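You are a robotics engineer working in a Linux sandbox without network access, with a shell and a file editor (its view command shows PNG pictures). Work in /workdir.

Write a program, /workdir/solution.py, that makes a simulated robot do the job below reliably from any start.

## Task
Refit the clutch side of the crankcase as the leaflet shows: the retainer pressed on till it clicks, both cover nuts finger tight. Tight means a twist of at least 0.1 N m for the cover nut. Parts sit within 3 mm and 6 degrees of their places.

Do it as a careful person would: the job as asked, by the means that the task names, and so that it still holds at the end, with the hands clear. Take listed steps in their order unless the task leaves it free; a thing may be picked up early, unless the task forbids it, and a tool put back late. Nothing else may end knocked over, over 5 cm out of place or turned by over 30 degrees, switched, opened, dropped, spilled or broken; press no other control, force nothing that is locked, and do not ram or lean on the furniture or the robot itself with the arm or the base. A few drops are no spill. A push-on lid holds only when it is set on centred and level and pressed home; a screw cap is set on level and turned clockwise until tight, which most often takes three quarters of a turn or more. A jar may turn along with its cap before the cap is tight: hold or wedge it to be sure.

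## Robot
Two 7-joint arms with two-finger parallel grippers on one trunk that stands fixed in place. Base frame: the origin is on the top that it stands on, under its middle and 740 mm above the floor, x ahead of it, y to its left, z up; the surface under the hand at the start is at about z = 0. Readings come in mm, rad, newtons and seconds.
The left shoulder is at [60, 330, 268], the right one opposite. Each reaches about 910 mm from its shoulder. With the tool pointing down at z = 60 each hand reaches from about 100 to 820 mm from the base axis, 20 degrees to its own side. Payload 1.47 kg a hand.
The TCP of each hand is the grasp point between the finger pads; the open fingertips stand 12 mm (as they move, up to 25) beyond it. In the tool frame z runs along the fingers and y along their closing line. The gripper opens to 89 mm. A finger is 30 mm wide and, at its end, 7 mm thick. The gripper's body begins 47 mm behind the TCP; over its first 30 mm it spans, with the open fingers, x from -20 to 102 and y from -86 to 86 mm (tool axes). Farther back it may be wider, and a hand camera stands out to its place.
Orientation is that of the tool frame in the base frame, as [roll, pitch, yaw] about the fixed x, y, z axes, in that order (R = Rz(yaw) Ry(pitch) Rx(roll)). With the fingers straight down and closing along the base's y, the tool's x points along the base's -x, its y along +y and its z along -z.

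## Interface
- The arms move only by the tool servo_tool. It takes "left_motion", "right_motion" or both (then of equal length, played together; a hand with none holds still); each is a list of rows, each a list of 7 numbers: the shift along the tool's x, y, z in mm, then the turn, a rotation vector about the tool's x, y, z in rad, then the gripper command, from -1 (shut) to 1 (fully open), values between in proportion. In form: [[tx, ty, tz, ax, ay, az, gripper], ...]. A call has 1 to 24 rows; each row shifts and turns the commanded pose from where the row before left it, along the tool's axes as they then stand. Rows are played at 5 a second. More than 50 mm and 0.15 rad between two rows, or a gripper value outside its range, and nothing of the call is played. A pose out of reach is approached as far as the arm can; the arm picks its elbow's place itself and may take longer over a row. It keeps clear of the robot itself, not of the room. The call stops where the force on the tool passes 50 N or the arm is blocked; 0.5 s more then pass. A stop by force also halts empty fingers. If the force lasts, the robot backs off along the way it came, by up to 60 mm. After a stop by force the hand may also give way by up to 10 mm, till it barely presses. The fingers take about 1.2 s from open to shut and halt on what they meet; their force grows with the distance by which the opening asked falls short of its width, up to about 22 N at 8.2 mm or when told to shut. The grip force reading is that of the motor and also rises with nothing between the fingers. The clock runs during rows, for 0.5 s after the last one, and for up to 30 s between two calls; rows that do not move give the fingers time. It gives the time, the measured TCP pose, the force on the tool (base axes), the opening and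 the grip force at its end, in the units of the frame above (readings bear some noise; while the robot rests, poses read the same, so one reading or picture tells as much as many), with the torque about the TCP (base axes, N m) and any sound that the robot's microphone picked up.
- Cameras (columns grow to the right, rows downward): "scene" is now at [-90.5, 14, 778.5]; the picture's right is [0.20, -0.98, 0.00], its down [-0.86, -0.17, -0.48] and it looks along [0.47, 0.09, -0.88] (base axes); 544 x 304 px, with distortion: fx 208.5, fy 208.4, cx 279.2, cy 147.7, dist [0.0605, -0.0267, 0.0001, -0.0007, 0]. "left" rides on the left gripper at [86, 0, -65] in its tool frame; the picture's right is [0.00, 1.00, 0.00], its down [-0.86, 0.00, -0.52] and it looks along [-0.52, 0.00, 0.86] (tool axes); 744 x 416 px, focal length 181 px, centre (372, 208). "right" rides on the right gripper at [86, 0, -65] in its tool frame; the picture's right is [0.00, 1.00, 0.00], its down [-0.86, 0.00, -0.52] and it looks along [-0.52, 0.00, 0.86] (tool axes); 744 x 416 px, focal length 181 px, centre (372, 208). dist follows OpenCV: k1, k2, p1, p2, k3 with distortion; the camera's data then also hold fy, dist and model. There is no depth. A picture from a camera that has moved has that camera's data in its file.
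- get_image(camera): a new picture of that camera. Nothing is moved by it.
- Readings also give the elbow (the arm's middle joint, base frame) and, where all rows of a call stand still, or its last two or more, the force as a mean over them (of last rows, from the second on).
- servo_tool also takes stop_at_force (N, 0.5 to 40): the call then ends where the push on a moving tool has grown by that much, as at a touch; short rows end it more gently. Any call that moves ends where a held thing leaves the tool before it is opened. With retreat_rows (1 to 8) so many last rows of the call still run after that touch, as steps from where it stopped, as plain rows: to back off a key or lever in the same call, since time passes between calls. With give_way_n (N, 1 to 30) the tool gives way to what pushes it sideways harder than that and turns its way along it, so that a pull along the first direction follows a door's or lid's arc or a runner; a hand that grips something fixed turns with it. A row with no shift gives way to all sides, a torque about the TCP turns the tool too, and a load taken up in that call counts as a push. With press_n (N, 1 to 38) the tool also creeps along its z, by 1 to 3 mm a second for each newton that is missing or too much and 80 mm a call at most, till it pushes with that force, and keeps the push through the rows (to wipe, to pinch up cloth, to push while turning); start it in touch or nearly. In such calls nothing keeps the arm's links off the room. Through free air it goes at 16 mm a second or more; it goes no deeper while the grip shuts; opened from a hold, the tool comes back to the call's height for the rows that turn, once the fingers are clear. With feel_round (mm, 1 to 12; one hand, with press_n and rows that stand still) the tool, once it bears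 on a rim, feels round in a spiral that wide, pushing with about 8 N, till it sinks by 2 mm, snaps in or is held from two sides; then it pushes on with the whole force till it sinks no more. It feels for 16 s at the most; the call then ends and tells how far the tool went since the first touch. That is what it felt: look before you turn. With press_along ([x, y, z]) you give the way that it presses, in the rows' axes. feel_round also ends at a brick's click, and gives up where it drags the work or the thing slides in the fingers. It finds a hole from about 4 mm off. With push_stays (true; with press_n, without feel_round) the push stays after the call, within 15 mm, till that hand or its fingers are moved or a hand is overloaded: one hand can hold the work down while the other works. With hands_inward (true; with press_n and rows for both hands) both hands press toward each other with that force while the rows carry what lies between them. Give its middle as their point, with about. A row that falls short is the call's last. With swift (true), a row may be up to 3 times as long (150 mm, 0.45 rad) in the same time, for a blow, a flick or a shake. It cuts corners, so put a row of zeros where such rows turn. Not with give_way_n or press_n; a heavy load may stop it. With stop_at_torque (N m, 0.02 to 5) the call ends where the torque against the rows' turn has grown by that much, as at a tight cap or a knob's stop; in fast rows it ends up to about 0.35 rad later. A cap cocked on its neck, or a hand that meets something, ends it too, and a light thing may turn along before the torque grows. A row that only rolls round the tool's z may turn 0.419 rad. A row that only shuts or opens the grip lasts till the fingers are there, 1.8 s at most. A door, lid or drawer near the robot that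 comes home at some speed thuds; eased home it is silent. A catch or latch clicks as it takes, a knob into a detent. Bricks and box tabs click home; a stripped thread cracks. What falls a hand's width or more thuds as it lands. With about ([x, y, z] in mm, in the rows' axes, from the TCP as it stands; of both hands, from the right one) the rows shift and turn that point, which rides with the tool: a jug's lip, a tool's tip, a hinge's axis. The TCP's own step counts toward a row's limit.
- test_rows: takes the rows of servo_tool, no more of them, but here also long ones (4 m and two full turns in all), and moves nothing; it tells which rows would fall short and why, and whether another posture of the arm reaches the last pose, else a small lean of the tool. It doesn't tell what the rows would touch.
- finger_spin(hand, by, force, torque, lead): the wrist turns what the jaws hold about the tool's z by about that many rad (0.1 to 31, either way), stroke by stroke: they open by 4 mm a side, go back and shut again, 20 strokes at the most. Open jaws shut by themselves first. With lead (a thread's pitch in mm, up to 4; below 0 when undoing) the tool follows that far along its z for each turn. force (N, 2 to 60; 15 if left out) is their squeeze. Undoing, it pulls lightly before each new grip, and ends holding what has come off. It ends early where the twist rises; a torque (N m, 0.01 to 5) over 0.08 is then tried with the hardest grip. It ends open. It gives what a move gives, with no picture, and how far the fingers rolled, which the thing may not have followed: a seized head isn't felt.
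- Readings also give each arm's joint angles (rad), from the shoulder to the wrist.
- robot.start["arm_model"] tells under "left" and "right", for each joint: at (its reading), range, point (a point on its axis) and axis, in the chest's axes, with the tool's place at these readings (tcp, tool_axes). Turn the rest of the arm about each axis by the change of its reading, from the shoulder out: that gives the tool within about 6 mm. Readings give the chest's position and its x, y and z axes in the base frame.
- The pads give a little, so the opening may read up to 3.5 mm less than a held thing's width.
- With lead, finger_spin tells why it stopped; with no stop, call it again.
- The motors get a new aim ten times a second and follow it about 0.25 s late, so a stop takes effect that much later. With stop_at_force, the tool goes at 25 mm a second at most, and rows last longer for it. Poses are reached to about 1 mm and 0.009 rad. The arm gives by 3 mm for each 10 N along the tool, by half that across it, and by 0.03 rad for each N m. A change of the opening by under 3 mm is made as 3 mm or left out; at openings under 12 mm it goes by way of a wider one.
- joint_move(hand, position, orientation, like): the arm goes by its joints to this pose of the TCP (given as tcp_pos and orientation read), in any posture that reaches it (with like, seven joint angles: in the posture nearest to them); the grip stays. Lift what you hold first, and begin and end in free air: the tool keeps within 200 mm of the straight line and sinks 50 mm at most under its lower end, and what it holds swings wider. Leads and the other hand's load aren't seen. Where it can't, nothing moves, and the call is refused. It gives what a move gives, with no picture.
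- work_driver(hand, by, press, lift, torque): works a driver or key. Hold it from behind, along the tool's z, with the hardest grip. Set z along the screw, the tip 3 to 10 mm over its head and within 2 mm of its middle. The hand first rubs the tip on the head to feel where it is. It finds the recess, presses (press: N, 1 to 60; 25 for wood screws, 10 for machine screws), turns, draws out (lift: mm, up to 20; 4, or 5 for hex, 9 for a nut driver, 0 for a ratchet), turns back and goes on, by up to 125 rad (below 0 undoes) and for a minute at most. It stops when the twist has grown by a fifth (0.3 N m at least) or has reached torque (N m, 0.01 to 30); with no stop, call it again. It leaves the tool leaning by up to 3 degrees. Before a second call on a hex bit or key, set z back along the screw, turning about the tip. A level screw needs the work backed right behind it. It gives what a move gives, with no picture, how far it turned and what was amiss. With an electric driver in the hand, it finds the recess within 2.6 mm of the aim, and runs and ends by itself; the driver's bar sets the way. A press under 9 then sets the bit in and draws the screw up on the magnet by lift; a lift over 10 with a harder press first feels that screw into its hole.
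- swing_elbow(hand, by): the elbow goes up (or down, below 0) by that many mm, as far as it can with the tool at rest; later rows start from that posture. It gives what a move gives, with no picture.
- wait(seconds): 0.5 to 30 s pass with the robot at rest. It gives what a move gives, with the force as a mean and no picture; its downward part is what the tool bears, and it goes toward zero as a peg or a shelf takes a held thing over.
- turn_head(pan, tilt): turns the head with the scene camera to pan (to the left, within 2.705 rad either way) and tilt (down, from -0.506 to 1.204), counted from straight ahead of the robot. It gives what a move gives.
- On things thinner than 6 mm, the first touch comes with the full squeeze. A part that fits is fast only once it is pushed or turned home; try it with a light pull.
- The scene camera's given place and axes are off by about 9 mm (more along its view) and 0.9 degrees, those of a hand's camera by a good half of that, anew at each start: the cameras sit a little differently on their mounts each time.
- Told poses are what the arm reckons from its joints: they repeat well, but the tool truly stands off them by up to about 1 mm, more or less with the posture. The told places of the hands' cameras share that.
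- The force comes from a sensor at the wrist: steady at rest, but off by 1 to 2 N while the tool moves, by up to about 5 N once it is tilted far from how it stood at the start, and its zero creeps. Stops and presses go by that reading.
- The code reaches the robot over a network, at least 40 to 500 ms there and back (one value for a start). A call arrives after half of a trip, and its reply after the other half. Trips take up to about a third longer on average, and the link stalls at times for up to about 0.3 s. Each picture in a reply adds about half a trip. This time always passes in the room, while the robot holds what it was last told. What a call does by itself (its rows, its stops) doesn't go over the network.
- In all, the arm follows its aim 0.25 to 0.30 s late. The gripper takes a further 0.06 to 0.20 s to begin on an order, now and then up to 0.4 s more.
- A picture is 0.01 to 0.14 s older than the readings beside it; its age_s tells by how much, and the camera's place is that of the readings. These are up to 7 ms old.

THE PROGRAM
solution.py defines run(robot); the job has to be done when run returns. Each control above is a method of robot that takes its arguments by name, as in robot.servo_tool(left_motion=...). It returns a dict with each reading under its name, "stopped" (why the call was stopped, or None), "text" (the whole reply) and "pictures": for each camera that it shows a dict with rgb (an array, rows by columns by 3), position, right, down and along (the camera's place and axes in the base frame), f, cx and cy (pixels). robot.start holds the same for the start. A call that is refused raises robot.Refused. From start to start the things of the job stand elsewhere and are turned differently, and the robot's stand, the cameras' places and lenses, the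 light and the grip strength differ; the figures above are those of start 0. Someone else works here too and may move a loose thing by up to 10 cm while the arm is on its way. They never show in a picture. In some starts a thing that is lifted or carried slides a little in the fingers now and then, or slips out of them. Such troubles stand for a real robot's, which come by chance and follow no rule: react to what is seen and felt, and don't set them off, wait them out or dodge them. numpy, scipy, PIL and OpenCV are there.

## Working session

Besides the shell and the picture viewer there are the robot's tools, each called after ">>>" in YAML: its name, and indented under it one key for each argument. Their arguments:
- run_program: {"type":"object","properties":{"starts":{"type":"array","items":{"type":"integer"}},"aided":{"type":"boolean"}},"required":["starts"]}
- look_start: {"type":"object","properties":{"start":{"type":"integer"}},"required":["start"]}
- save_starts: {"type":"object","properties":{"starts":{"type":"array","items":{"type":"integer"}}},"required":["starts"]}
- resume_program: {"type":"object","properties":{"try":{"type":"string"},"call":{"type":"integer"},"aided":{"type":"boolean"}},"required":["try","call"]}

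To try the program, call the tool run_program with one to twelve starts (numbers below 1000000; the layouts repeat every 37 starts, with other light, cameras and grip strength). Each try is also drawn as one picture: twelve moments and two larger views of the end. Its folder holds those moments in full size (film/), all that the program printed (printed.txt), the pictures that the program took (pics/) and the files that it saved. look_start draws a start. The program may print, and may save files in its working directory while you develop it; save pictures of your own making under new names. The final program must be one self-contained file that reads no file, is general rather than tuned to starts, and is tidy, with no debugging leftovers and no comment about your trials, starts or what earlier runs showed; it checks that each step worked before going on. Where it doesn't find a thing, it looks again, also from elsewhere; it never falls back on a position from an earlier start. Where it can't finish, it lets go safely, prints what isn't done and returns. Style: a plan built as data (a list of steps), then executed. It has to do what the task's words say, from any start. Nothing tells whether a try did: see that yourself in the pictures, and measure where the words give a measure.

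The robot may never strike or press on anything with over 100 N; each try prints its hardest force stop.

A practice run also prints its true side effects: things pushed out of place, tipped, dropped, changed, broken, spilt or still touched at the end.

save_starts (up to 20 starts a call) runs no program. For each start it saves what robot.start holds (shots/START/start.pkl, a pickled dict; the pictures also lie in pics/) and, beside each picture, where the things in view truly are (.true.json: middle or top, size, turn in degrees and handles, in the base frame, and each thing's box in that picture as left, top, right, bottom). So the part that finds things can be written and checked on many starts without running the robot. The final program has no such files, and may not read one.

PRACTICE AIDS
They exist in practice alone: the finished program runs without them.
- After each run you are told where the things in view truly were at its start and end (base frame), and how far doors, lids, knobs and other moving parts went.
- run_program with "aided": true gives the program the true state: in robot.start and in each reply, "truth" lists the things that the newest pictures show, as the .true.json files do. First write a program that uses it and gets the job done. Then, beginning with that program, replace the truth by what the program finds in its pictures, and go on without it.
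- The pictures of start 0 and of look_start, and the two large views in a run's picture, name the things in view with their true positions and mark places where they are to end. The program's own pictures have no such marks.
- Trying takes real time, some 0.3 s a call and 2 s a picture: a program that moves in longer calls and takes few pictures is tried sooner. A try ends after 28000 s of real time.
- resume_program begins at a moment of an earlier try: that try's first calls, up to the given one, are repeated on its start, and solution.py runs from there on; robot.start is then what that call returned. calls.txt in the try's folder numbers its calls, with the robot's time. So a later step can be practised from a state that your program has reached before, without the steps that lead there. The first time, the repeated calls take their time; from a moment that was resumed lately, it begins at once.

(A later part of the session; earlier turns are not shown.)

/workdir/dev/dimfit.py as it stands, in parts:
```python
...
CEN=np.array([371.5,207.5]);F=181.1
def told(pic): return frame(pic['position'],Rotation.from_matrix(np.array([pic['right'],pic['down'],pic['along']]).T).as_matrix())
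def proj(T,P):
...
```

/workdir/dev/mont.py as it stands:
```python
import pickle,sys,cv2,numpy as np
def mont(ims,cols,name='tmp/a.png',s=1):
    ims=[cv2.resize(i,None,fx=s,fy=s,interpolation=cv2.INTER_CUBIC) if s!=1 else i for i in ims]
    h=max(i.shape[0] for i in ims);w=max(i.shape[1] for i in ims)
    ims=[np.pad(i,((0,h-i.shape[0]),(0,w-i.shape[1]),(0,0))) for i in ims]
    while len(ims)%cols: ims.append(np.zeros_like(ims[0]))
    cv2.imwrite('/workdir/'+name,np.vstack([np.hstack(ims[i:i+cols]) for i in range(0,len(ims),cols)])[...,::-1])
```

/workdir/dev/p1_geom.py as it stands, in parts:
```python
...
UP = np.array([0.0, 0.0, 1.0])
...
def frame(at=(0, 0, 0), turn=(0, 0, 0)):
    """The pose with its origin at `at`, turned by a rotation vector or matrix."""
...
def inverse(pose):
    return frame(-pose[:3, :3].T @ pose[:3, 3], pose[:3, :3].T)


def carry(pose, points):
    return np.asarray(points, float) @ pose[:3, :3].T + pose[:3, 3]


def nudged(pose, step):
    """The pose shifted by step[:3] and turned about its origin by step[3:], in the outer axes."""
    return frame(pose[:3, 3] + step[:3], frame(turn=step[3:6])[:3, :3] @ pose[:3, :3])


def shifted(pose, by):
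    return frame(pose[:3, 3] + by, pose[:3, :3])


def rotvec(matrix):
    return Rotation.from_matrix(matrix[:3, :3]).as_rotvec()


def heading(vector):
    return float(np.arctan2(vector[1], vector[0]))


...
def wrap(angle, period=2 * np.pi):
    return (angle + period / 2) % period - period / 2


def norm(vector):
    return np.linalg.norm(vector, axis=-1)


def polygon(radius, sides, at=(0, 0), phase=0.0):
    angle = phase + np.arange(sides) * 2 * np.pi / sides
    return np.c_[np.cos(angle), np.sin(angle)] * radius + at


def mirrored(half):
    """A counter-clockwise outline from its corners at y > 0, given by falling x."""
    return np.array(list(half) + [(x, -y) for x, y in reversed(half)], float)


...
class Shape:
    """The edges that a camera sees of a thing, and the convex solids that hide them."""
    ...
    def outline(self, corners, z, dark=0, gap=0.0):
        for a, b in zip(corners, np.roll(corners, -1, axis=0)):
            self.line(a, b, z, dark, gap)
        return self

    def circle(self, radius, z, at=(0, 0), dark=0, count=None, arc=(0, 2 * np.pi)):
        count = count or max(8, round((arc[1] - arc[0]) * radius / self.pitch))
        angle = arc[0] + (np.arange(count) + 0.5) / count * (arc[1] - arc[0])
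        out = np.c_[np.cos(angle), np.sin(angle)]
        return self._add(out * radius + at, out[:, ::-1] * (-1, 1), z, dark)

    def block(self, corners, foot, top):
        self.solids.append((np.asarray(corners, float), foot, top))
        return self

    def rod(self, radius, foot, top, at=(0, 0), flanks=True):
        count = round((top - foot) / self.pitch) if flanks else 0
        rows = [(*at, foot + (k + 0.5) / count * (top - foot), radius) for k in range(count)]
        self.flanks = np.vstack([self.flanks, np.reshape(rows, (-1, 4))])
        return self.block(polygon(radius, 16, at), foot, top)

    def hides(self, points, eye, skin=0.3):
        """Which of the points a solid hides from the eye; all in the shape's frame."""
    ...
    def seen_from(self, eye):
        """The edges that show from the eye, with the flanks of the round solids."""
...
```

View /workdir/tmp/a.png

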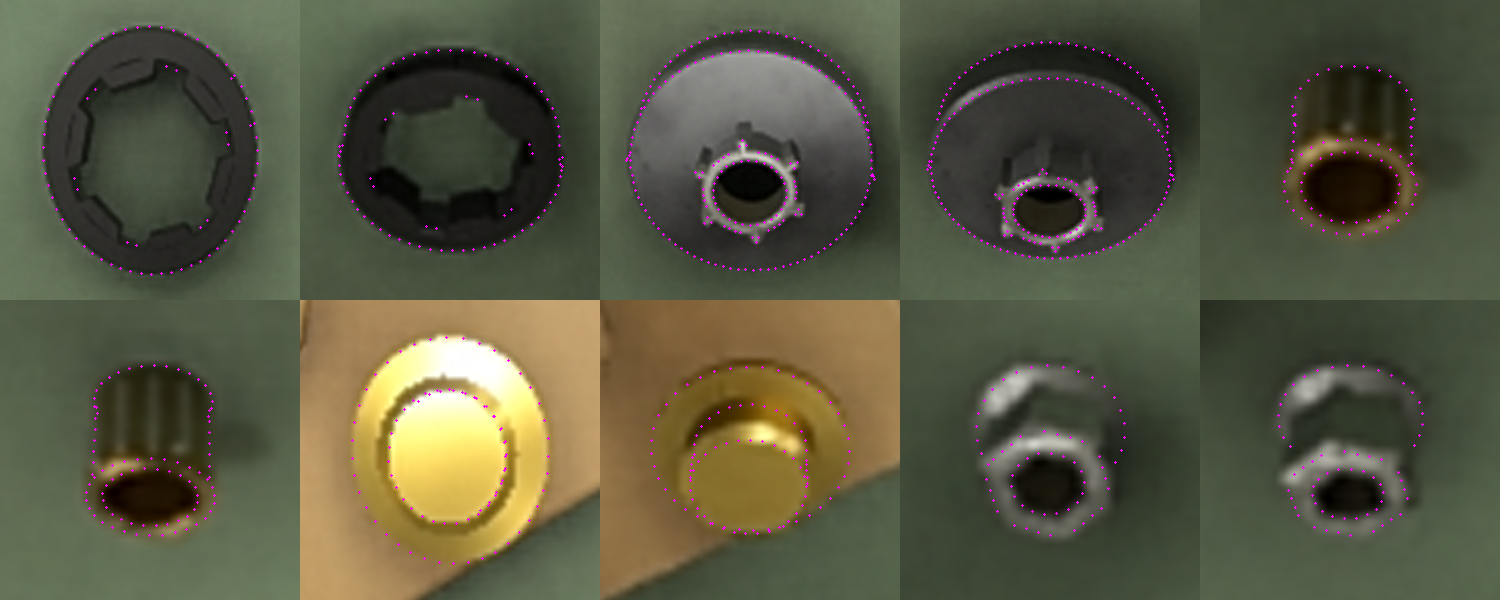

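```bash
cd /workdir/dev; cat > p2_shapes.py <<'EOF'
from p1_geom import *
#---
# Shades of an edge: the outline's inside is DARK or LIGHT against its outside. Twice that
# marks an edge that shows only against the background, not against its own side face.
DARK, LIGHT = 1, -1
STUDS = (70.0, 110.0)
BASE_PLATE = mirrored([(180, 70), (-74.4, 70)])
DECK = mirrored([(145, 36), (36.5, 55.7), (-43, 55.7), (-65.8, 30.8)])
PAD = mirrored([(137.9, 23.6), (48.4, 30.5)])
LEDGE = mirrored([(-49.9, 28.9), (-64.2, 28.9)])
BOLTS = [(x, y) for x in (-64.9, 168.1) for y in (-58.1, 58.1)]
COVER = np.array([(135, -20.1), (135, 20.1), (25.2, 44.2), (-63.1, 50.2),
                  (-63.1, -23.9), (-37.1, -48), (15, -48)])
SIDE_PLATE = mirrored([(44.9, 20), (-43, 28)])


def crankcase():
    """Origin on the bench under the crankshaft, x toward the studs."""
    shape = Shape(3.5)
    shape.block(BASE_PLATE, 0, 5.8).outline(BASE_PLATE, 5.8, 2 * DARK, 2).outline(BASE_PLATE, 0, DARK, 2)
    shape.block(DECK, 6, 49.7).outline(DECK, 49.7, 2 * LIGHT, 10)
    shape.block(PAD, 50, 68.4).outline(PAD, 68.4, gap=6)
    shape.block(LEDGE, 50, 69.7).outline(LEDGE, 69.7, gap=2)
    shape.outline([(57.2, 12.1), (94.9, 12.1), (94.9, 15.3), (57.2, 15.3)], 69, DARK, 0.5)
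    for at in BOLTS:
        shape.circle(8.1, 7.9, at, LIGHT, 14)
    for at in [(x, y) for x in (-45, 42) for y in (-44.1, 44.1)]:
        shape.circle(3.3, 53.7, at, DARK, 12)
    for start in np.arange(3) * 2 * np.pi / 3:
        shape.circle(26.7, 62.5, dark=DARK, count=14, arc=(start + 0.25, start + 1.84))
        shape.circle(16.7, 62.5, dark=DARK, count=7, arc=(start + 0.4, start + 1.7))
    shape.rod(26.7, 50, 62.5, flanks=False).rod(5.9, 65, 79).rod(3.8, 79, 84.2, flanks=False)
    for x in STUDS:
        shape.rod(3.6, 71, 83, (x, 0)).rod(3.9, 86, 102, (x, 0))
    return shape


def needle_bearing():
    shape = Shape(1.4).rod(7.6, 0, 14)
    return shape.circle(7.9, 14, dark=LIGHT).circle(5.95, 14, dark=DARK).circle(7.8, 0)


def clutch_drum():
    shape = Shape(2.0).rod(29.9, 0, 13.8).circle(28.9, 13.8).circle(29.9, 0, dark=DARK)
    shape.rod(10.3, 13.8, 25, flanks=False).circle(8.2, 25, dark=DARK, count=30)
    for angle in np.arange(6) * np.pi / 3:
        spline = carry(frame(turn=UP * angle), [(10.9, -0.8, 0), (12.7, -0.8, 0), (12.7, 0.8, 0), (10.9, 0.8, 0)])
        shape.circle(10.4, 25, dark=LIGHT, count=4, arc=(angle + 0.25, angle + 0.8))
        for a, b in zip(spline[:-1, :2], spline[1:, :2]):
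            shape.line(a, b, 25, LIGHT)
    return shape


def rim_sprocket():
    shape = Shape(1.6).rod(18, 0, 8.6).circle(18, 8.6, dark=2 * DARK).circle(18, 0, dark=DARK)
    for angle in (np.arange(6) + 0.5) * np.pi / 3:
        tooth = carry(frame(turn=UP * angle), [(13.0, -4.7, 0), (10.6, -4, 0), (10.6, 4, 0), (13.0, 4.7, 0)])
        shape.circle(13.6, 8.6, dark=LIGHT, count=2, arc=(angle + 0.39, angle + 0.66))
        for a, b in zip(tooth[:-1, :2], tooth[1:, :2]):
            shape.line(a, b, 8.6, LIGHT)
    return shape


def retainer():
    shape = Shape(1.6).rod(12.5, 0, 1.2, flanks=False).circle(12.5, 1.2)
    return shape.rod(7.4, 1.2, 9.6).circle(7.1, 9.6).circle(7.5, 1.2)


def side_plate():
    shape = Shape(2.5).block(SIDE_PLATE, 0, 2).outline(SIDE_PLATE, 2, gap=5)
    return shape.circle(4.2, 2, (-20, 0), count=14).circle(4.2, 2, (20, 0), count=14)


def sprocket_cover():
    """Origin under the middle of the boss."""
    shape = Shape(3.5).block(COVER, 0, 22.5).outline(COVER, 22.5, gap=5).outline(COVER, 0, gap=5)
    shape.rod(25.1, 22.5, 33.4, flanks=False).circle(25.1, 33.4).circle(17.8, 34.6, dark=DARK)
    for x in STUDS:
        shape.circle(4.25, 22.5, (x, 0), DARK, 14)
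    return shape


def cover_nut():
    head = polygon(7.2, 6, phase=np.pi / 6)
    shape = Shape(1.2).rod(8.3, 0, 1.2, flanks=False).circle(8.3, 1.2, dark=LIGHT)
    return shape.block(head, 1.2, 11.8).outline(head, 11.8, LIGHT, 0.6).circle(3.85, 11.8, dark=DARK)
EOF
cat > p3_vision.py <<'EOF'
from p2_shapes import *
#---
# ---------------------------------------------------------------- pictures

MOUNT = frame((86.1, 0, -64.8), Rotation.from_euler("xyz", (-0.5436, 0, np.pi / 2)).as_matrix())


def tip_reach(opening):
    """How far the fingertips stand beyond the TCP at this opening."""
    return float(np.sqrt(55.0 ** 2 - (opening / 2 - 8.5) ** 2) - 29.6)


def gripper_shape(opening):
    """Fingers, links and body in the tool's frame, a little larger than they are."""
    shape, tip, half = Shape(1), tip_reach(opening), opening / 2
    for side in (1, -1):
        for wide, inner, outer, back, front in ((11, 0, 8, 20, 1), (17, 0, 14, 50, -12), (20, -2, 44, 110, -38)):
            y = sorted((side * (half + inner - 1), side * (half + outer)))
            shape.block([(wide, y[0]), (wide, y[1]), (-wide, y[1]), (-wide, y[0])], tip - back, tip + front)
    return shape.block(mirrored([(42, 70), (-40, 70)]), -150, -44)


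class Shot:
    """A hand camera's picture. `hand.eye` corrects the camera's told place on its mount."""

    def __init__(self, hand, picture, opening):
        self.hand, self.focal = hand, picture["f"]
        self.centre = np.array([picture["cx"], picture["cy"]]) - 0.5
        axes = np.array([picture["right"], picture["down"], picture["along"]]).T
        self.told = frame(picture["position"], Rotation.from_matrix(axes).as_matrix())
        self.tool = self.told @ inverse(MOUNT)
        self.rgb = np.asarray(picture["rgb"], np.float32)
        self.size = np.array(self.rgb.shape[1::-1])
        self.gripper = gripper_shape(opening)
        self.screens = []                    # shapes, with their poses, that may be in the way
        self._fields = {}

    @property
    def camera(self):
        return self.told @ self.hand.eye

    def pixels(self, points, camera=None):
        local = carry(inverse(self.camera if camera is None else camera), points)
        return local[..., :2] / np.maximum(local[..., 2:], 1.0) * self.focal + self.centre

    def open_to(self, points):
        """Which points are in the picture with nothing in front of them."""
        pixels, eye = self.pixels(points), self.camera[:3, 3]
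        free = ((pixels > 3) & (pixels < self.size - 4)).all(-1)
        for shape, pose in [(self.gripper, self.tool)] + self.screens:
            into = inverse(pose)
            free[free] = ~shape.hides(carry(into, points[free]), carry(into, eye))
        return free

    def edges(self, shape, pose):
        """The edges in view: points in the shape's frame, inward normals in the picture, shades."""
        rows = shape.seen_from(carry(inverse(pose), self.camera[:3, 3]))
        rows = rows[self.open_to(carry(pose, rows[:, :3]))]
        along = self.pixels(carry(pose, rows[:, :3] + 0.1 * rows[:, 3:6])) - self.pixels(carry(pose, rows[:, :3]))
        along /= norm(along)[:, None] + 1e-9
        from_above = (self.camera[:3, 3] - carry(pose, rows[:, :3])) @ pose[:3, 2] > 0
        return rows[:, :3], along[:, ::-1] * (1, -1), np.sign(rows[:, 6]) * from_above

    def field(self, blur):
        """Per pixel: the direction of the edge there (as a double angle) and the way to the light."""
        if blur not in self._fields:
            smooth = cv2.GaussianBlur(np.sqrt(self.rgb + 8) * 20, (0, 0), 0.6 + 0.2 * blur)
            gx, gy = cv2.Sobel(smooth, -1, 1, 0) / 8, cv2.Sobel(smooth, -1, 0, 1) / 8
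            xx, yy, xy = (gx * gx).mean(2), (gy * gy).mean(2), (gx * gy).mean(2)
            power = xx + yy + 16
            field = np.dstack([(xx - yy) / power, 2 * xy / power, gx.mean(2) / power ** 0.5, gy.mean(2) / power ** 0.5])
            self._fields[blur] = cv2.GaussianBlur(field, (0, 0), blur) if blur else field
        return self._fields[blur]

    def nearest_edges(self, pixels, normals, shades, span):
        """Offset along each normal to the best edge within `span` pixels, and its strength."""
        steps = np.arange(-span - 1.5, span + 1.6, 0.5)
        line = pixels[:, None] + steps[:, None] * normals[:, None]
        aside = (normals[:, ::-1] * (-0.7, 0.7))[:, None]
        profile = sum(sample(self.rgb, line + k * aside, cv2.INTER_CUBIC) for k in (-1, 0, 1)) / 3
        slope, steps = profile[:, 2:] - profile[:, :-2], steps[1:-1]
        size = np.sqrt((slope ** 2).mean(2))
        wrong = shades[:, None] * slope.mean(2) > 0.5 * size
        peaks = (size[:, 1:-1] >= size[:, 2:]) & (size[:, 1:-1] > size[:, :-2]) & ~wrong[:, 1:-1]
        merit = peaks * size[:, 1:-1] * np.exp(-(steps[1:-1] / span) ** 2)
        best, row = merit.argmax(1) + 1, np.arange(len(pixels))
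        before, peak, after = (size[row, best + k] for k in (-1, 0, 1))
        offset = steps[best] + 0.25 * (before - after) / np.minimum(before - 2 * peak + after, -1e-6)
        return np.clip(offset, -span - 1, span + 1), np.clip((peak - 3) / 14, 0, 1) * (merit.max(1) > 0)


def sample(image, pixels, how=cv2.INTER_LINEAR):
    return cv2.remap(image, np.asarray(pixels, np.float32), None, how)


def agreement(shape, pose, shots, shifts=((0, 0, 0),), blur=0):
    """For each shift of the pose, how well the shape's edges agree with the pictures (up to 1)."""
    shifts = np.asarray(shifts, float)
    total, count = np.zeros(len(shifts)), 0.1 * len(shape.edges)
    for shot in shots:
        points, normals, shades = shot.edges(shape, pose)
        if len(points):
            field = sample(shot.field(blur), shot.pixels(carry(pose, points) + shifts[:, None]))
            nx, ny = normals.T
            lined = field[..., 0] * (nx * nx - ny * ny) + field[..., 1] * 2 * nx * ny
            shaded = -shades * (field[..., 2] * nx + field[..., 3] * ny)
            total += np.where(shades != 0, 0.6 * lined + 0.4 * shaded, lined).sum(1)
            count += len(points)
    return total / count


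def square_of_shifts(half, step):
    ticks = np.arange(-round(half / step), round(half / step) + 1) * step
    return np.array([(x, y, 0.0) for x in ticks for y in ticks])


def best_match(shape, poses, shots, shifts, blur, keep=1):
    """The poses that agree best with the pictures, each at its best shift."""
    found = []
    for pose in poses:
        scores = agreement(shape, pose, shots, shifts, blur)
        found.append((scores.max(), shifted(pose, shifts[scores.argmax()])))
    return sorted(found, key=lambda match: -match[0])[:keep]


def adjust(shape, shots, place, spread, spans):
    """Least squares on the edges. place(x) gives the shape's pose and the cameras' poses for
    the unknowns x, which are expected to be zero to within `spread`."""
    spread = np.asarray(spread, float)
    free, x = np.flatnonzero(spread), np.zeros(len(spread))
    for span in spans:
        pose, cameras = place(x)
        targets = []
        for k, shot in enumerate(shots):
            points, normals, shades = shot.edges(shape, pose)
            if len(points):
                pixels = shot.pixels(carry(pose, points), cameras[k])
                offset, weight = shot.nearest_edges(pixels, normals, shades, span)
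                targets.append((k, points, normals, (pixels * normals).sum(1) + offset, weight))
        if not targets:
            break

        def misses(x):
            pose, cameras = place(x)
            return np.concatenate([(shots[k].pixels(carry(pose, points), cameras[k]) * normals).sum(1) - aim
                                   for k, points, normals, aim, _ in targets])

        strength, miss = np.concatenate([target[4] for target in targets]), misses(x)
        slopes = np.array([misses(x + 0.01 * spread * (np.arange(len(x)) == k)) - miss for k in free]).T / 0.01
        step = np.zeros(len(free))
        for _ in range(3):
            weight = strength / (1 + ((miss + slopes @ step) / (0.3 * span)) ** 2)
            step = -np.linalg.solve(slopes.T @ (slopes * weight[:, None]) + np.eye(len(free)),
                                    slopes.T @ (weight * miss) + x[free] / spread[free])
        x[free] += step * spread[free]
    return x


def refine(shape, pose, shots, spread, spans=(2.5, 2, 1.5, 1.5)):
    """The pose fitted to the pictures; `spread` bounds its shifts and turns in base axes."""
    cameras = [shot.camera for shot in shots]
    return nudged(pose, adjust(shape, shots, lambda x: (nudged(pose, x), cameras), spread, spans))


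# ---------------------------------------------------------------- the crankcase

CASE = crankcase()


def top_view(shot, xs, ys, z):
    """The picture laid on the level z, and where it shows that level."""
    points = np.dstack(np.meshgrid(xs, ys, indexing="ij") + (np.full((len(xs), len(ys)), z),))
    pixels = shot.pixels(points)
    return sample(shot.rgb, pixels), ((pixels > 2) & (pixels < shot.size - 3)).all(-1)


def find_crankcase(shot):
    """Score and pose of the best match, tried at each dark disc on grey."""
    xs, ys = np.arange(-100, 900, 3.0), np.arange(-900, 900, 3.0)
    view, seen = top_view(shot, xs, ys, 58.0)
    light = np.log(view.mean(2) + 10)
    grey = np.clip(1 - 3 * np.ptp(view, axis=2) / (view.max(2) + 10), 0, 1) * seen
    radius = 3 * np.hypot(*np.mgrid[-14:15, -14:15])
    disc, ring = ((a < radius) & (radius < b) for a, b in ((8, 24), (33, 43)))

    def mean(image, where):
        return cv2.filter2D(image, -1, where / where.sum())

    merit = (mean(light, ring) - mean(light, disc)) * mean(grey, ring) * mean(grey, disc)
    peaks = np.argwhere(merit == ndimage.maximum_filter(merit, 15))
    found = []
    for i, j in peaks[np.argsort(-merit[tuple(peaks.T)])[:5]]:
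        poses = [frame((xs[i], ys[j], 0), UP * yaw) for yaw in np.radians(np.arange(0, 360, 4))]
        pose = best_match(CASE, poses, [shot], square_of_shifts(9, 3), 1.5)[0][1]
        pose = refine(CASE, pose, [shot], (10, 10, 5, 0, 0, 0.1), (3, 2, 1.5))
        found.append((agreement(CASE, pose, [shot])[0], pose))
    return max(found, key=lambda match: match[0])
EOF
cat > util.py <<'EOF'
import pickle,json,sys
sys.path.insert(0,'/workdir/dev')
import numpy as np
from mont import mont
np.set_printoptions(precision=2,suppress=True,linewidth=200)
class H:
    def __init__(s): s.eye=np.eye(4)
def truth(s):
    th={}
    for c in ['scene','right','left']:
        for t in json.load(open(f'/workdir/shots/{s%37}/pics/000_{c}.true.json'))['things']: th[t['name'],tuple(t['centre'])]=t
    return list(th.values())
EOF
cat > t_case.py <<'EOF'
from util import *
from p3_vision import *
import time
out={}
for s in range(37):
    d=pickle.load(open(f'/workdir/shots/{s}/start.pkl','rb'));t=time.time()
    r=[find_crankcase(Shot(H(),d['pictures'][h],89)) for h in ('left','right')]
    out[s]=max(r,key=lambda m:m[0])[1]
    print(s,' | '.join('%.2f %s %.0f'%(a,p[:3,3].round(),np.degrees(heading(p[:,0]))) for a,p in r),'%.1fs'%(time.time()-t))
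pickle.dump(out,open('/workdir/tmp/cases.pkl','wb'))
EOF
python3 t_case.py
```

```text
0 0.50 [403. 318.  -7.] -135 | 0.68 [398. 317.  -5.] -135 5.5s
1 0.59 [530. 451.   4.] -135 | 0.60 [538. 456.  -0.] -135 6.8s
2 0.61 [432. 355.   3.] -135 | 0.65 [423. 352.  -4.] -135 4.6s
3 0.39 [257. 420.  -5.] -90 | 0.66 [253. 402.  -4.] -90 6.4s
4 0.58 [402. 315.   2.] -135 | 0.66 [395. 328.   9.] -135 7.7s
5 0.62 [464. 388.   5.] -135 | 0.64 [472. 390.  -5.] -135 6.8s
6 0.65 [462. 393.   5.] -134 | 0.61 [461. 392.   1.] -135 6.5s
7 0.64 [470. 393.  -9.] -135 | 0.64 [469. 393.   2.] -135 5.6s
8 0.64 [395. 316.   4.] -135 | 0.66 [387. 322.   9.] -134 4.9s
9 0.65 [502. 431.   1.] -135 | 0.59 [499. 425.  -5.] -135 4.5s
10 0.51 [398. 318.  -3.] -135 | 0.65 [407. 322. -13.] -135 5.4s
11 0.57 [533. 460.   3.] -135 | 0.61 [542. 465.   7.] -135 6.9s
12 0.62 [459. 393.   5.] -135 | 0.67 [454. 391.   1.] -135 6.9s
13 0.64 [469. 394.   1.] -135 | 0.65 [465. 397.   5.] -134 7.8s
14 0.58 [470. 391.  -8.] -136 | 0.61 [463. 396.  -3.] -135 7.0s
15 0.64 [403. 317. -15.] -136 | 0.62 [397. 323.  -3.] -135 4.5s
16 0.61 [474. 394.   0.] -135 | 0.65 [466. 384.  -0.] -135 5.7s
17 0.64 [468. 386.  -2.] -135 | 0.66 [460. 390.   2.] -135 7.4s
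18 0.61 [530. 460.   9.] -135 | 0.60 [533. 463. -11.] -135 7.7s
19 0.64 [541. 463.  -3.] -135 | 0.60 [546. 461.  -2.] -135 5.7s
20 0.68 [257. 308.   3.] -90 | 0.17 [723. 855.  -4.] -116 5.5s
21 0.65 [534. 465.   5.] -135 | 0.59 [528. 464.   2.] -135 4.8s
22 0.56 [539. 462.   5.] -135 | 0.63 [526. 459.  12.] -135 8.0s
23 0.59 [538. 465.  11.] -135 | 0.59 [532. 459.  11.] -135 6.9s
24 0.62 [535. 463.  -8.] -135 | 0.62 [543. 465.   1.] -135 6.3s
25 0.62 [464. 385.   6.] -135 | 0.63 [463. 394.   3.] -135 5.5s
26 0.61 [ 535. -465.   -6.] 135 | 0.61 [ 528. -458.    2.] 135 6.9s
27 0.66 [470. 392.  -5.] -135 | 0.62 [470. 388. -12.] -135 4.6s
28 0.62 [465. 399.  12.] -135 | 0.62 [461. 389.   1.] -135 6.3s
29 0.59 [469. 395.   8.] -135 | 0.64 [472. 391.  -3.] -134 8.0s
30 0.63 [468. 391.  -6.] -135 | 0.62 [467. 391.   1.] -135 9.6s
31 0.63 [467. 390.   3.] -135 | 0.63 [465. 387.   1.] -135 7.8s
32 0.59 [546. 459.  -6.] -135 | 0.62 [534. 460.  -6.] -135 5.9s
33 0.66 [467. 389.  -3.] -134 | 0.62 [472. 392.   0.] -135 4.0s
34 0.63 [258. 304.   1.] -90 | 0.12 [741. 545.   1.] -132 4.5s
35 0.63 [465. 387.   6.] -135 | 0.66 [467. 393.   5.] -136 4.3s
36 0.62 [401. 314.   4.] -135 | 0.68 [394. 315.   5.] -135 6.6s
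```

```bash
cd /workdir/dev; cat > t_map.py <<'EOF'
from util import *
from p3_vision import *
C=pickle.load(open('/workdir/tmp/cases.pkl','rb'))
im=np.full((600,1000,3),255,np.uint8);k=.62
def px(p): return (int(470+p[0]*k),int(330-p[1]*k))
col={'bearing':(160,100,0),'drum':(120,120,200),'sprocket':(0,0,0),'plate':(0,200,200),'cover':(255,80,0),'retainer':(220,200,0),'nut':(255,0,255)}
for s in range(37):
    T=inverse(C[s]);yaw=heading(C[s][:,0])
    for b in [(60,330,0),(60,-330,0)]: cv2.circle(im,px(carry(T,b)),int(63*k),(0,0,255))
    for t in truth(s):
        n=t['name'].split()[-1];p=carry(T,t['centre'])
        if n in col: cv2.circle(im,px(p),4,col[n],-1)
        else:
            w,h=t['size'][:2];F=T@frame(t['centre'],(0,0,np.radians(t['yaw'])))
            cv2.polylines(im,[np.array([px(q) for q in carry(F,np.c_[mirrored([(w/2,h/2),(-w/2,h/2)]),np.zeros(4)])])],True,(0,180,0) if n=='leaflet' else (230,210,180))
    # bench extent from the start pictures
    d=pickle.load(open(f'/workdir/shots/{s}/start.pkl','rb'))
    if s%4==0 or s in(3,26,34):
        sh=Shot(H(),d['pictures']['left'],89);ys=np.arange(-700,800,4.);P=carry(C[s],np.array([[(x,y,0) for y in ys] for x in np.arange(-300,300,20.)]))
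        v=sample(sh.rgb,sh.pixels(P));g=((v[...,1]>v[...,0]*1.08)&(v[...,1]>v[...,2]*1.1)).mean(0)>.25;print(s,ys[g].min(),ys[g].max(),end='; ')
cv2.polylines(im,[np.array([px(q) for q in BASE_PLATE])],True,(0,0,0))
for x in range(-700,900,100): cv2.putText(im,str(x),px((x,-420)),0,.4,(0,0,0))
for y in range(-400,600,100): cv2.putText(im,str(y),px((-750,y)),0,.4,(0,0,0))
cv2.imwrite('/workdir/tmp/a.png',im[...,::-1])
EOF
python3 t_map.py
```

```text
0 -316.0 304.0; 3 -316.0 236.0; 4 -296.0 264.0; 8 -292.0 288.0; 12 -316.0 188.0; 16 -316.0 264.0; 20 -136.0 228.0; 24 -316.0 260.0; 26 -312.0 244.0; 28 -324.0 232.0; 32 -308.0 500.0; 34 -128.0 284.0; 36 -308.0 268.0; 
```

View /workdir/tmp/a.png

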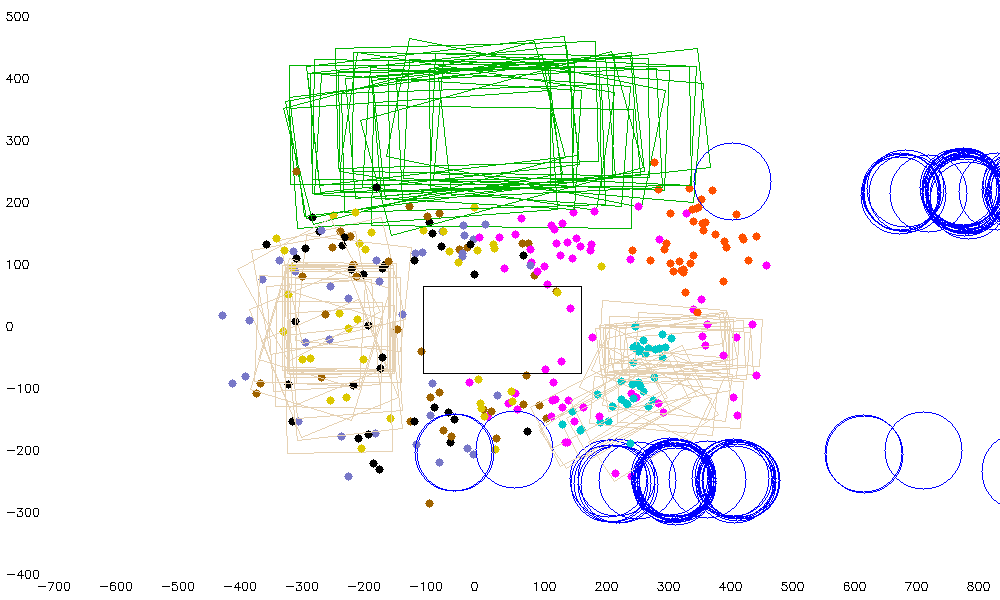

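```bash
cd /workdir/dev; cat >> p3_vision.py <<'EOF'


def calibrate(hand, case, shots, spread=1.0):
    """Fits the camera's place on its mount along with the crankcase, which stands on the bench."""
    eye = hand.eye
    case = frame((*case[:2, 3], 0), UP * heading(case[:, 0]))

    def place(x):
        mount = eye @ frame(x[6:9], x[9:12])
        return nudged(case, x), [nudged(shot.told, x[12 + 6 * k:18 + 6 * k]) @ mount for k, shot in enumerate(shots)]

    bounds = np.r_[8, 8, 0, 0, 0, 0.05, spread * np.repeat((6, 0.012), 3), np.tile(np.repeat((0.3, 0.001), 3), len(shots))]
    x = adjust(CASE, shots, place, bounds, (8, 5, 3, 2, 1.5, 1.5) if spread == 1 else (2, 1.5))
    hand.eye = eye @ frame(x[6:9], x[9:12])
    return nudged(case, x)
EOF
cat > p4_hand.py <<'EOF'
from p3_vision import *
#---
# ---------------------------------------------------------------- the hands

FULL_OPENING = 89.0
WRIST_BACK, WRIST_ASIDE = 247.0, 76.0        # from the TCP to the wrist's middle


def pointing_down(at, yaw, lean=0.0, roll=0.0):
    """A tool pose with the camera on the side `yaw`; a lean above 0 lifts the camera."""
    turn = Rotation.from_euler("ZXYX", (yaw, np.pi, lean, roll)).as_matrix()
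    return frame(at, turn)


class Hand:
    def __init__(self, robot, name):
        self.robot, self.name = robot, name
        start = robot.start
        chest = frame(start["chest position"], np.transpose(start["chest axes"]))
        self.shoulder = carry(chest, start["arm_model"][name]["point"][1])
        self.eye, self.offset, self.asked = np.eye(4), np.zeros(3), FULL_OPENING
        self.note(start)

    def note(self, reply):
        def reading(what):
            return np.array(reply[f"{self.name}_{what}"], float)

        self.pose = frame(reading("tcp_pos") + self.offset, Rotation.from_euler("xyz", reading("orientation")).as_matrix())
        self.opening, self.force = float(reading("gripper_width")), reading("wrist_force")
        self.joints, self.elbow = reading("joint angles"), reading("elbow")
        return reply

    def look(self):
        """A new picture; the camera's place also tells the tool's pose most exactly."""
        shot = Shot(self, self.robot.get_image(camera=self.name)["pictures"][self.name], self.opening)
        self.offset += shot.tool[:3, 3] - self.pose[:3, 3]
        self.pose = shot.tool
        return shot

    def to_arm(self, pose):
        """A pose as the arm sees it: radius, bearing and height from the shoulder's axis,
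        the tool's turn from there, and its lean."""
        out = pose[:3, 3] - self.shoulder
        bearing = heading(out)
        axis = np.cross(-UP, pose[:3, 2])
        lean = axis / (norm(axis) + 1e-12) * np.arccos(np.clip(-pose[2, 2], -1, 1))
        turn = wrap(heading(frame(turn=-lean)[:3, :3] @ pose[:3, 0]) - bearing)
        return np.r_[norm(out[:2]), bearing, pose[2, 3], turn, (frame(turn=-UP * bearing)[:3, :3] @ lean)[:2]]

    def from_arm(self, state):
        radius, bearing, z, turn = state[:4]
        local = frame((radius, 0, z), (*state[4:], 0)) @ pointing_down((0, 0, 0), turn)
        return frame((*self.shoulder[:2], 0), UP * bearing) @ local

    def swing(self, start, end):
        """Poses from one to the other round the shoulder, so the wrist never winds up."""
        a, b = self.to_arm(start), self.to_arm(end)
        change = np.abs(b - a)
        length = norm(np.array([change[0], change[1] * max(a[0], b[0]), change[2]]))
        turn = abs(b[1] + b[3] - a[1] - a[3]) + norm(change[4:]) + change[1] * max(norm(a[4:]), norm(b[4:]))
        count = int(max(length / 44, turn / 0.135)) + 1
        return [self.from_arm(a + (b - a) * (k + 1) / count) for k in range(count)]

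    def straight(self, start, end, step=44.0):
        shift, turn = end[:3, 3] - start[:3, 3], rotvec(end[:3, :3] @ start[:3, :3].T)
        count = int(max(norm(shift) / step, norm(turn) / 0.135)) + 1
        return [nudged(start, np.r_[shift, turn] * (k + 1) / count) for k in range(count)]

    def rows(self, poses, start=None):
        poses = [self.pose if start is None else start] + list(poses)
        steps = [inverse(a) @ b for a, b in zip(poses, poses[1:])]
        grip = float(np.clip(2 * self.asked / FULL_OPENING - 1, -1, 1))
        return [[*map(float, step[:3, 3]), *map(float, rotvec(step)), grip] for step in steps]

    def play(self, poses, rest=1, **options):
        """Runs through the poses, then rests for some rows. Tells whether it got to the end."""
        poses = list(poses)
        rows = self.rows(poses + (poses[-1:] or [self.pose]) * rest)
        for first in range(0, len(rows), 24):
            self.reply = self.note(self.robot.servo_tool(**{self.name + "_motion": rows[first:first + 24]}, **options))
            if self.reply["stopped"] or "out of reach" in self.reply["text"]:
                return False
        return True

    def move(self, end, step=44.0, rest=1, **options):
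        return self.play(self.straight(self.pose, end, step), rest, **options)

    def set_opening(self, opening):
        self.asked = opening
        self.play([], rest=2)

    def tips(self):
        return carry(self.pose, (0, 0, tip_reach(self.opening)))
EOF
cat > ex.py <<'EOF'
from p4_hand import *
import pickle
np.set_printoptions(precision=2,suppress=True,linewidth=200)
LOG=[]
def look(h,tag=''):
    s=h.look();LOG.append(dict(tag=tag,hand=h.name,told=s.told,rgb=s.rgb.astype(np.uint8),eye=h.eye.copy(),opening=h.opening));pickle.dump(LOG,open('log.pkl','wb'));return s
def say(h,tag=''):
    extra=[l for l in h.reply['text'].split('\n') if not l.startswith(('time','left_','right_','chest','head','left joints','right joints','stops so'))]
    print(tag,'tcp',h.pose[:3,3],'F',h.force,'w',h.opening,'ff',h.reply[h.name+'_finger_force'],'t',h.reply['time'],extra)
def hop(h,end,z=170):
    a=h.pose.copy();a[2,3]=max(z,a[2,3]);b=end.copy();b[2,3]=max(z,b[2,3])
    ok=h.play(h.straight(h.pose,a)+h.swing(a,b)+h.straight(b,end),2)
    if not ok: say(h,'HOP FAILED')
def cam_at(h,target,yaw,back,z,lean=0):
    T=pointing_down((0,0,0),yaw,lean);c=np.array([target[0]+back*np.cos(yaw),target[1]+back*np.sin(yaw),z])
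    return shifted(T,c-(T@MOUNT)[:3,3])
def setup(robot):
    L,R=Hand(robot,'left'),Hand(robot,'right')
    case=max((find_crankcase(Shot(h,robot.start['pictures'][h.name],89)) for h in (L,R)),key=lambda m:m[0])[1]
    st=R.to_arm(R.pose);st[0]=230;st[2]=620;R.play(R.swing(R.pose,R.from_arm(st)));say(R,'park');print(R.joints,R.elbow)
    mid=carry(case,(50,0,0));az=heading(mid-L.shoulder);shots=[]
    sg=np.sign(L.to_arm(L.pose)[3])
    for t in (1.9*sg,0,-1.9*sg):
        hop(L,cam_at(L,mid,az+t,50,230));shots.append(look(L,'cal'))
    case=find_crankcase(shots[1])[1]
    case=calibrate(L,case,shots);print('case',case[:3,3],np.degrees(heading(case[:,0])),'eye',L.eye[:3,3],rotvec(L.eye)*1e3,[agreement(CASE,case,[s]) for s in shots])
    return L,R,case
def show(T): return '%s rv %s'%(T[:3,3],np.degrees(rotvec(T)))
SH=dict(bearing=needle_bearing(),drum=clutch_drum(),sprocket=rim_sprocket(),retainer=retainer(),plate=side_plate(),cover=sprocket_cover(),nut=cover_nut())
def tpose(t):
    T=frame((*t['centre'][:2],t['foot_top_z'][0]),UP*np.radians(t['yaw']))
    n=t['name'].split()[-1]
    return T@frame((-35.8,-1,0)) if n=='cover' else T
def pick(h,name,P,yaw,width,tipz,gap=14,off=(0,0,0)):
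    sh=SH[name];h.asked=min(89,width+gap)
    def G(P,dz=0): return pointing_down(carry(P,off)+UP*(tipz+tip_reach(width)+dz),yaw)
    shots=[]
    hop(h,G(P,75)@frame((-75,0,0)));shots.append(look(h,name+' a'))
    h.move(G(P,35),rest=2);shots.append(look(h,name+' b'))
    P0=P;P=best_match(sh,[P],shots,square_of_shifts(4,.5),0)[0][1]
    P=refine(sh,P,shots,(2,2,1,0,0,.05));print(name,'seen',show(P),'d',P[:3,3]-P0[:3,3],agreement(sh,P,shots))
    h.move(G(P,8));h.move(G(P),step=10,stop_at_force=6,rest=2);say(h,'down');s=look(h,name+' open')
    print('  at grasp',show(inverse(s.tool)@P),'refit',show(inverse(s.tool)@refine(sh,P,[s],(1,1,0,0,0,.05))))
    held=inverse(h.pose)@P;held[1,3]=0
    h.set_opening(0);say(h,'shut')
    h.move(shifted(h.pose,UP*40),rest=2);say(h,'lift');s=look(h,name+' held')
    P=refine(sh,s.tool@held,[s],(1,1,.1,.02,.02,.05));print('  held',show(held),'->',show(inverse(s.tool)@P),agreement(sh,P,[s]))
    return inverse(s.tool)@P
def align(h,name,held,case,goal,n=2):
    sh=SH[name]
    for i in range(n):
        s=look(h,name+' hover');P=refine(sh,s.tool@held,[s],(.5,.5,.05,.005,.005,.02));s.screens=[(sh,P)]
        c=refine(CASE,case,[s],(1,1,.3,.001,.001,.002));held=inverse(s.tool)@P
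        print('  hover: part in case',show(inverse(c)@P),'case d',c[:3,3]-case[:3,3],agreement(sh,P,[Shot.__new__(Shot)][:0]+[s])[0].round(2),agreement(CASE,c,[s]))
        h.move(c@goal@inverse(held),rest=2)
    return held,c
EOF
cat > ../solution.py <<'EOF'
import sys; sys.path.insert(0,'/workdir/dev')
from ex import *
def run(robot):
    L,R,case=setup(robot)
    T={t['name'].split()[-1]:tpose(t) for t in robot.start['truth']}
    cy=heading(case[:,0])
    # fingertip reach by touching the bench
    spot=carry(case,(60,-150,0))
    for w in (89,60,36,15,0):
        L.asked=w;hop(L,pointing_down(spot+UP*33,cy+np.pi),z=170 if w==89 else 0);look(L,'fingers')
        L.move(shifted(L.pose,-UP*30),step=1.5,stop_at_force=3);say(L,'touch %d'%w)
    def sink(name,held,c,depth):
        for i in range(depth//2):
            ok=L.move(shifted(L.pose,-UP*2),step=1,stop_at_force=4,rest=2)
            print('    z',(inverse(c)@L.pose@held)[:3,3],L.force,L.reply['stopped'])
            if not ok: break
    for name,w,tipz,z0,depth in [('bearing',16,6,87,26),('drum',60,4,76,26)]:
        P=T[name];az=heading(P[:3,3]-L.shoulder)
        held=pick(L,name,P,az,w,tipz)
        G=pointing_down((0,0,0),cy+np.pi);goal=inverse(case)@G@held;goal=frame((0,0,z0),UP*heading(goal[:,0]))
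        hop(L,case@goal@inverse(held));held,c=align(L,name,held,case,goal)
        sink(name,held,c,depth);look(L,name+' sunk')
        L.set_opening(w+14);L.move(shifted(L.pose,UP*35),rest=2);s=look(L,name+' done')
        print([t for t in robot.get_image(camera='left')['truth'] if name in t['name']])
EOF
```

```text
(no output)
```

>>> run_program:
  starts: [32]
  aided: true

```text
start 32: the program crashed; ended at 0 s after 0 calls; force stops 0; side effects: none; picture: runs/008_start32/film.png
truly, at the start (base frame, mm): needle bearing middle [565.0, 540.0, 15.0], turned 72.0 degrees; clutch drum middle [466.0, 651.0, 13.0], turned -161.0 degrees; rim sprocket middle [603.0, 590.0, 14.0], turned -145.0 degrees; steel side plate middle [294.0, 450.0, 23.0], turned -108.0 degrees; sprocket cover middle [372.0, 143.0, 18.0], turned -125.0 degrees; push-on retainer middle [599.0, 677.0, 5.0], turned 136.0 degrees; cover nut middle [268.0, 184.0, 6.0], turned 169.0 degrees; cover nut middle [215.0, 201.0, 6.0], turned -141.0 degrees; narrow parts board middle [281.0, 408.0, 11.0], turned -108.0 degrees
truly, at the end (base frame, mm): needle bearing middle [565.0, 540.0, 15.0], turned 72.0 degrees; clutch drum middle [466.0, 651.0, 13.0], turned -161.0 degrees; rim sprocket middle [603.0, 590.0, 14.0], turned -145.0 degrees; steel side plate middle [294.0, 450.0, 23.0], turned -108.0 degrees; sprocket cover middle [372.0, 143.0, 18.0], turned -125.0 degrees; push-on retainer middle [599.0, 677.0, 5.0], turned 136.0 degrees; cover nut middle [268.0, 184.0, 6.0], turned 169.0 degrees; cover nut middle [215.0, 201.0, 6.0], turned -141.0 degrees; narrow parts board middle [281.0, 408.0, 11.0], turned -108.0 degrees
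Traceback (most recent call last):
  File "solution.py", line 4, in run
    L,R,case=setup(robot)
             ~~~~~^^^^^^^
  File "/workdir/dev/ex.py", line 20, in setup
    st=R.to_arm(R.pose);st[0]=230;st[2]=620;R.play(R.swing(R.pose,R.from_arm(st)));say(R,'park');print(R.joints,R.elbow)
                                                                  ~~~~~~~~~~^^^^
  File "/workdir/dev/p4_hand.py", line 52, in from_arm
    local = frame((radius, 0, z), (*state[4:], 0)) @ pointing_down((0, 0, 0), turn)
                                                     ~~~~~~~~~~~~~^^^^^^^^^^^^^^^^^
  File "/workdir/dev/p4_hand.py", line 11, in pointing_down
    turn = Rotation.from_euler("ZXYX", (yaw, np.pi, lean, roll)).as_matrix()
           ~~~~~~~~~~~~~~~~~~~^^^^^^^^^^^^^^^^^^^^^^^^^^^^^^^^^^
  File "scipy/spatial/transform/_rotation.pyx", line 1413, in scipy.spatial.transform._rotation.Rotation.from_euler
ValueError: Expected axis specification to be a non-empty string of upto 3 characters, got ZXYX
```

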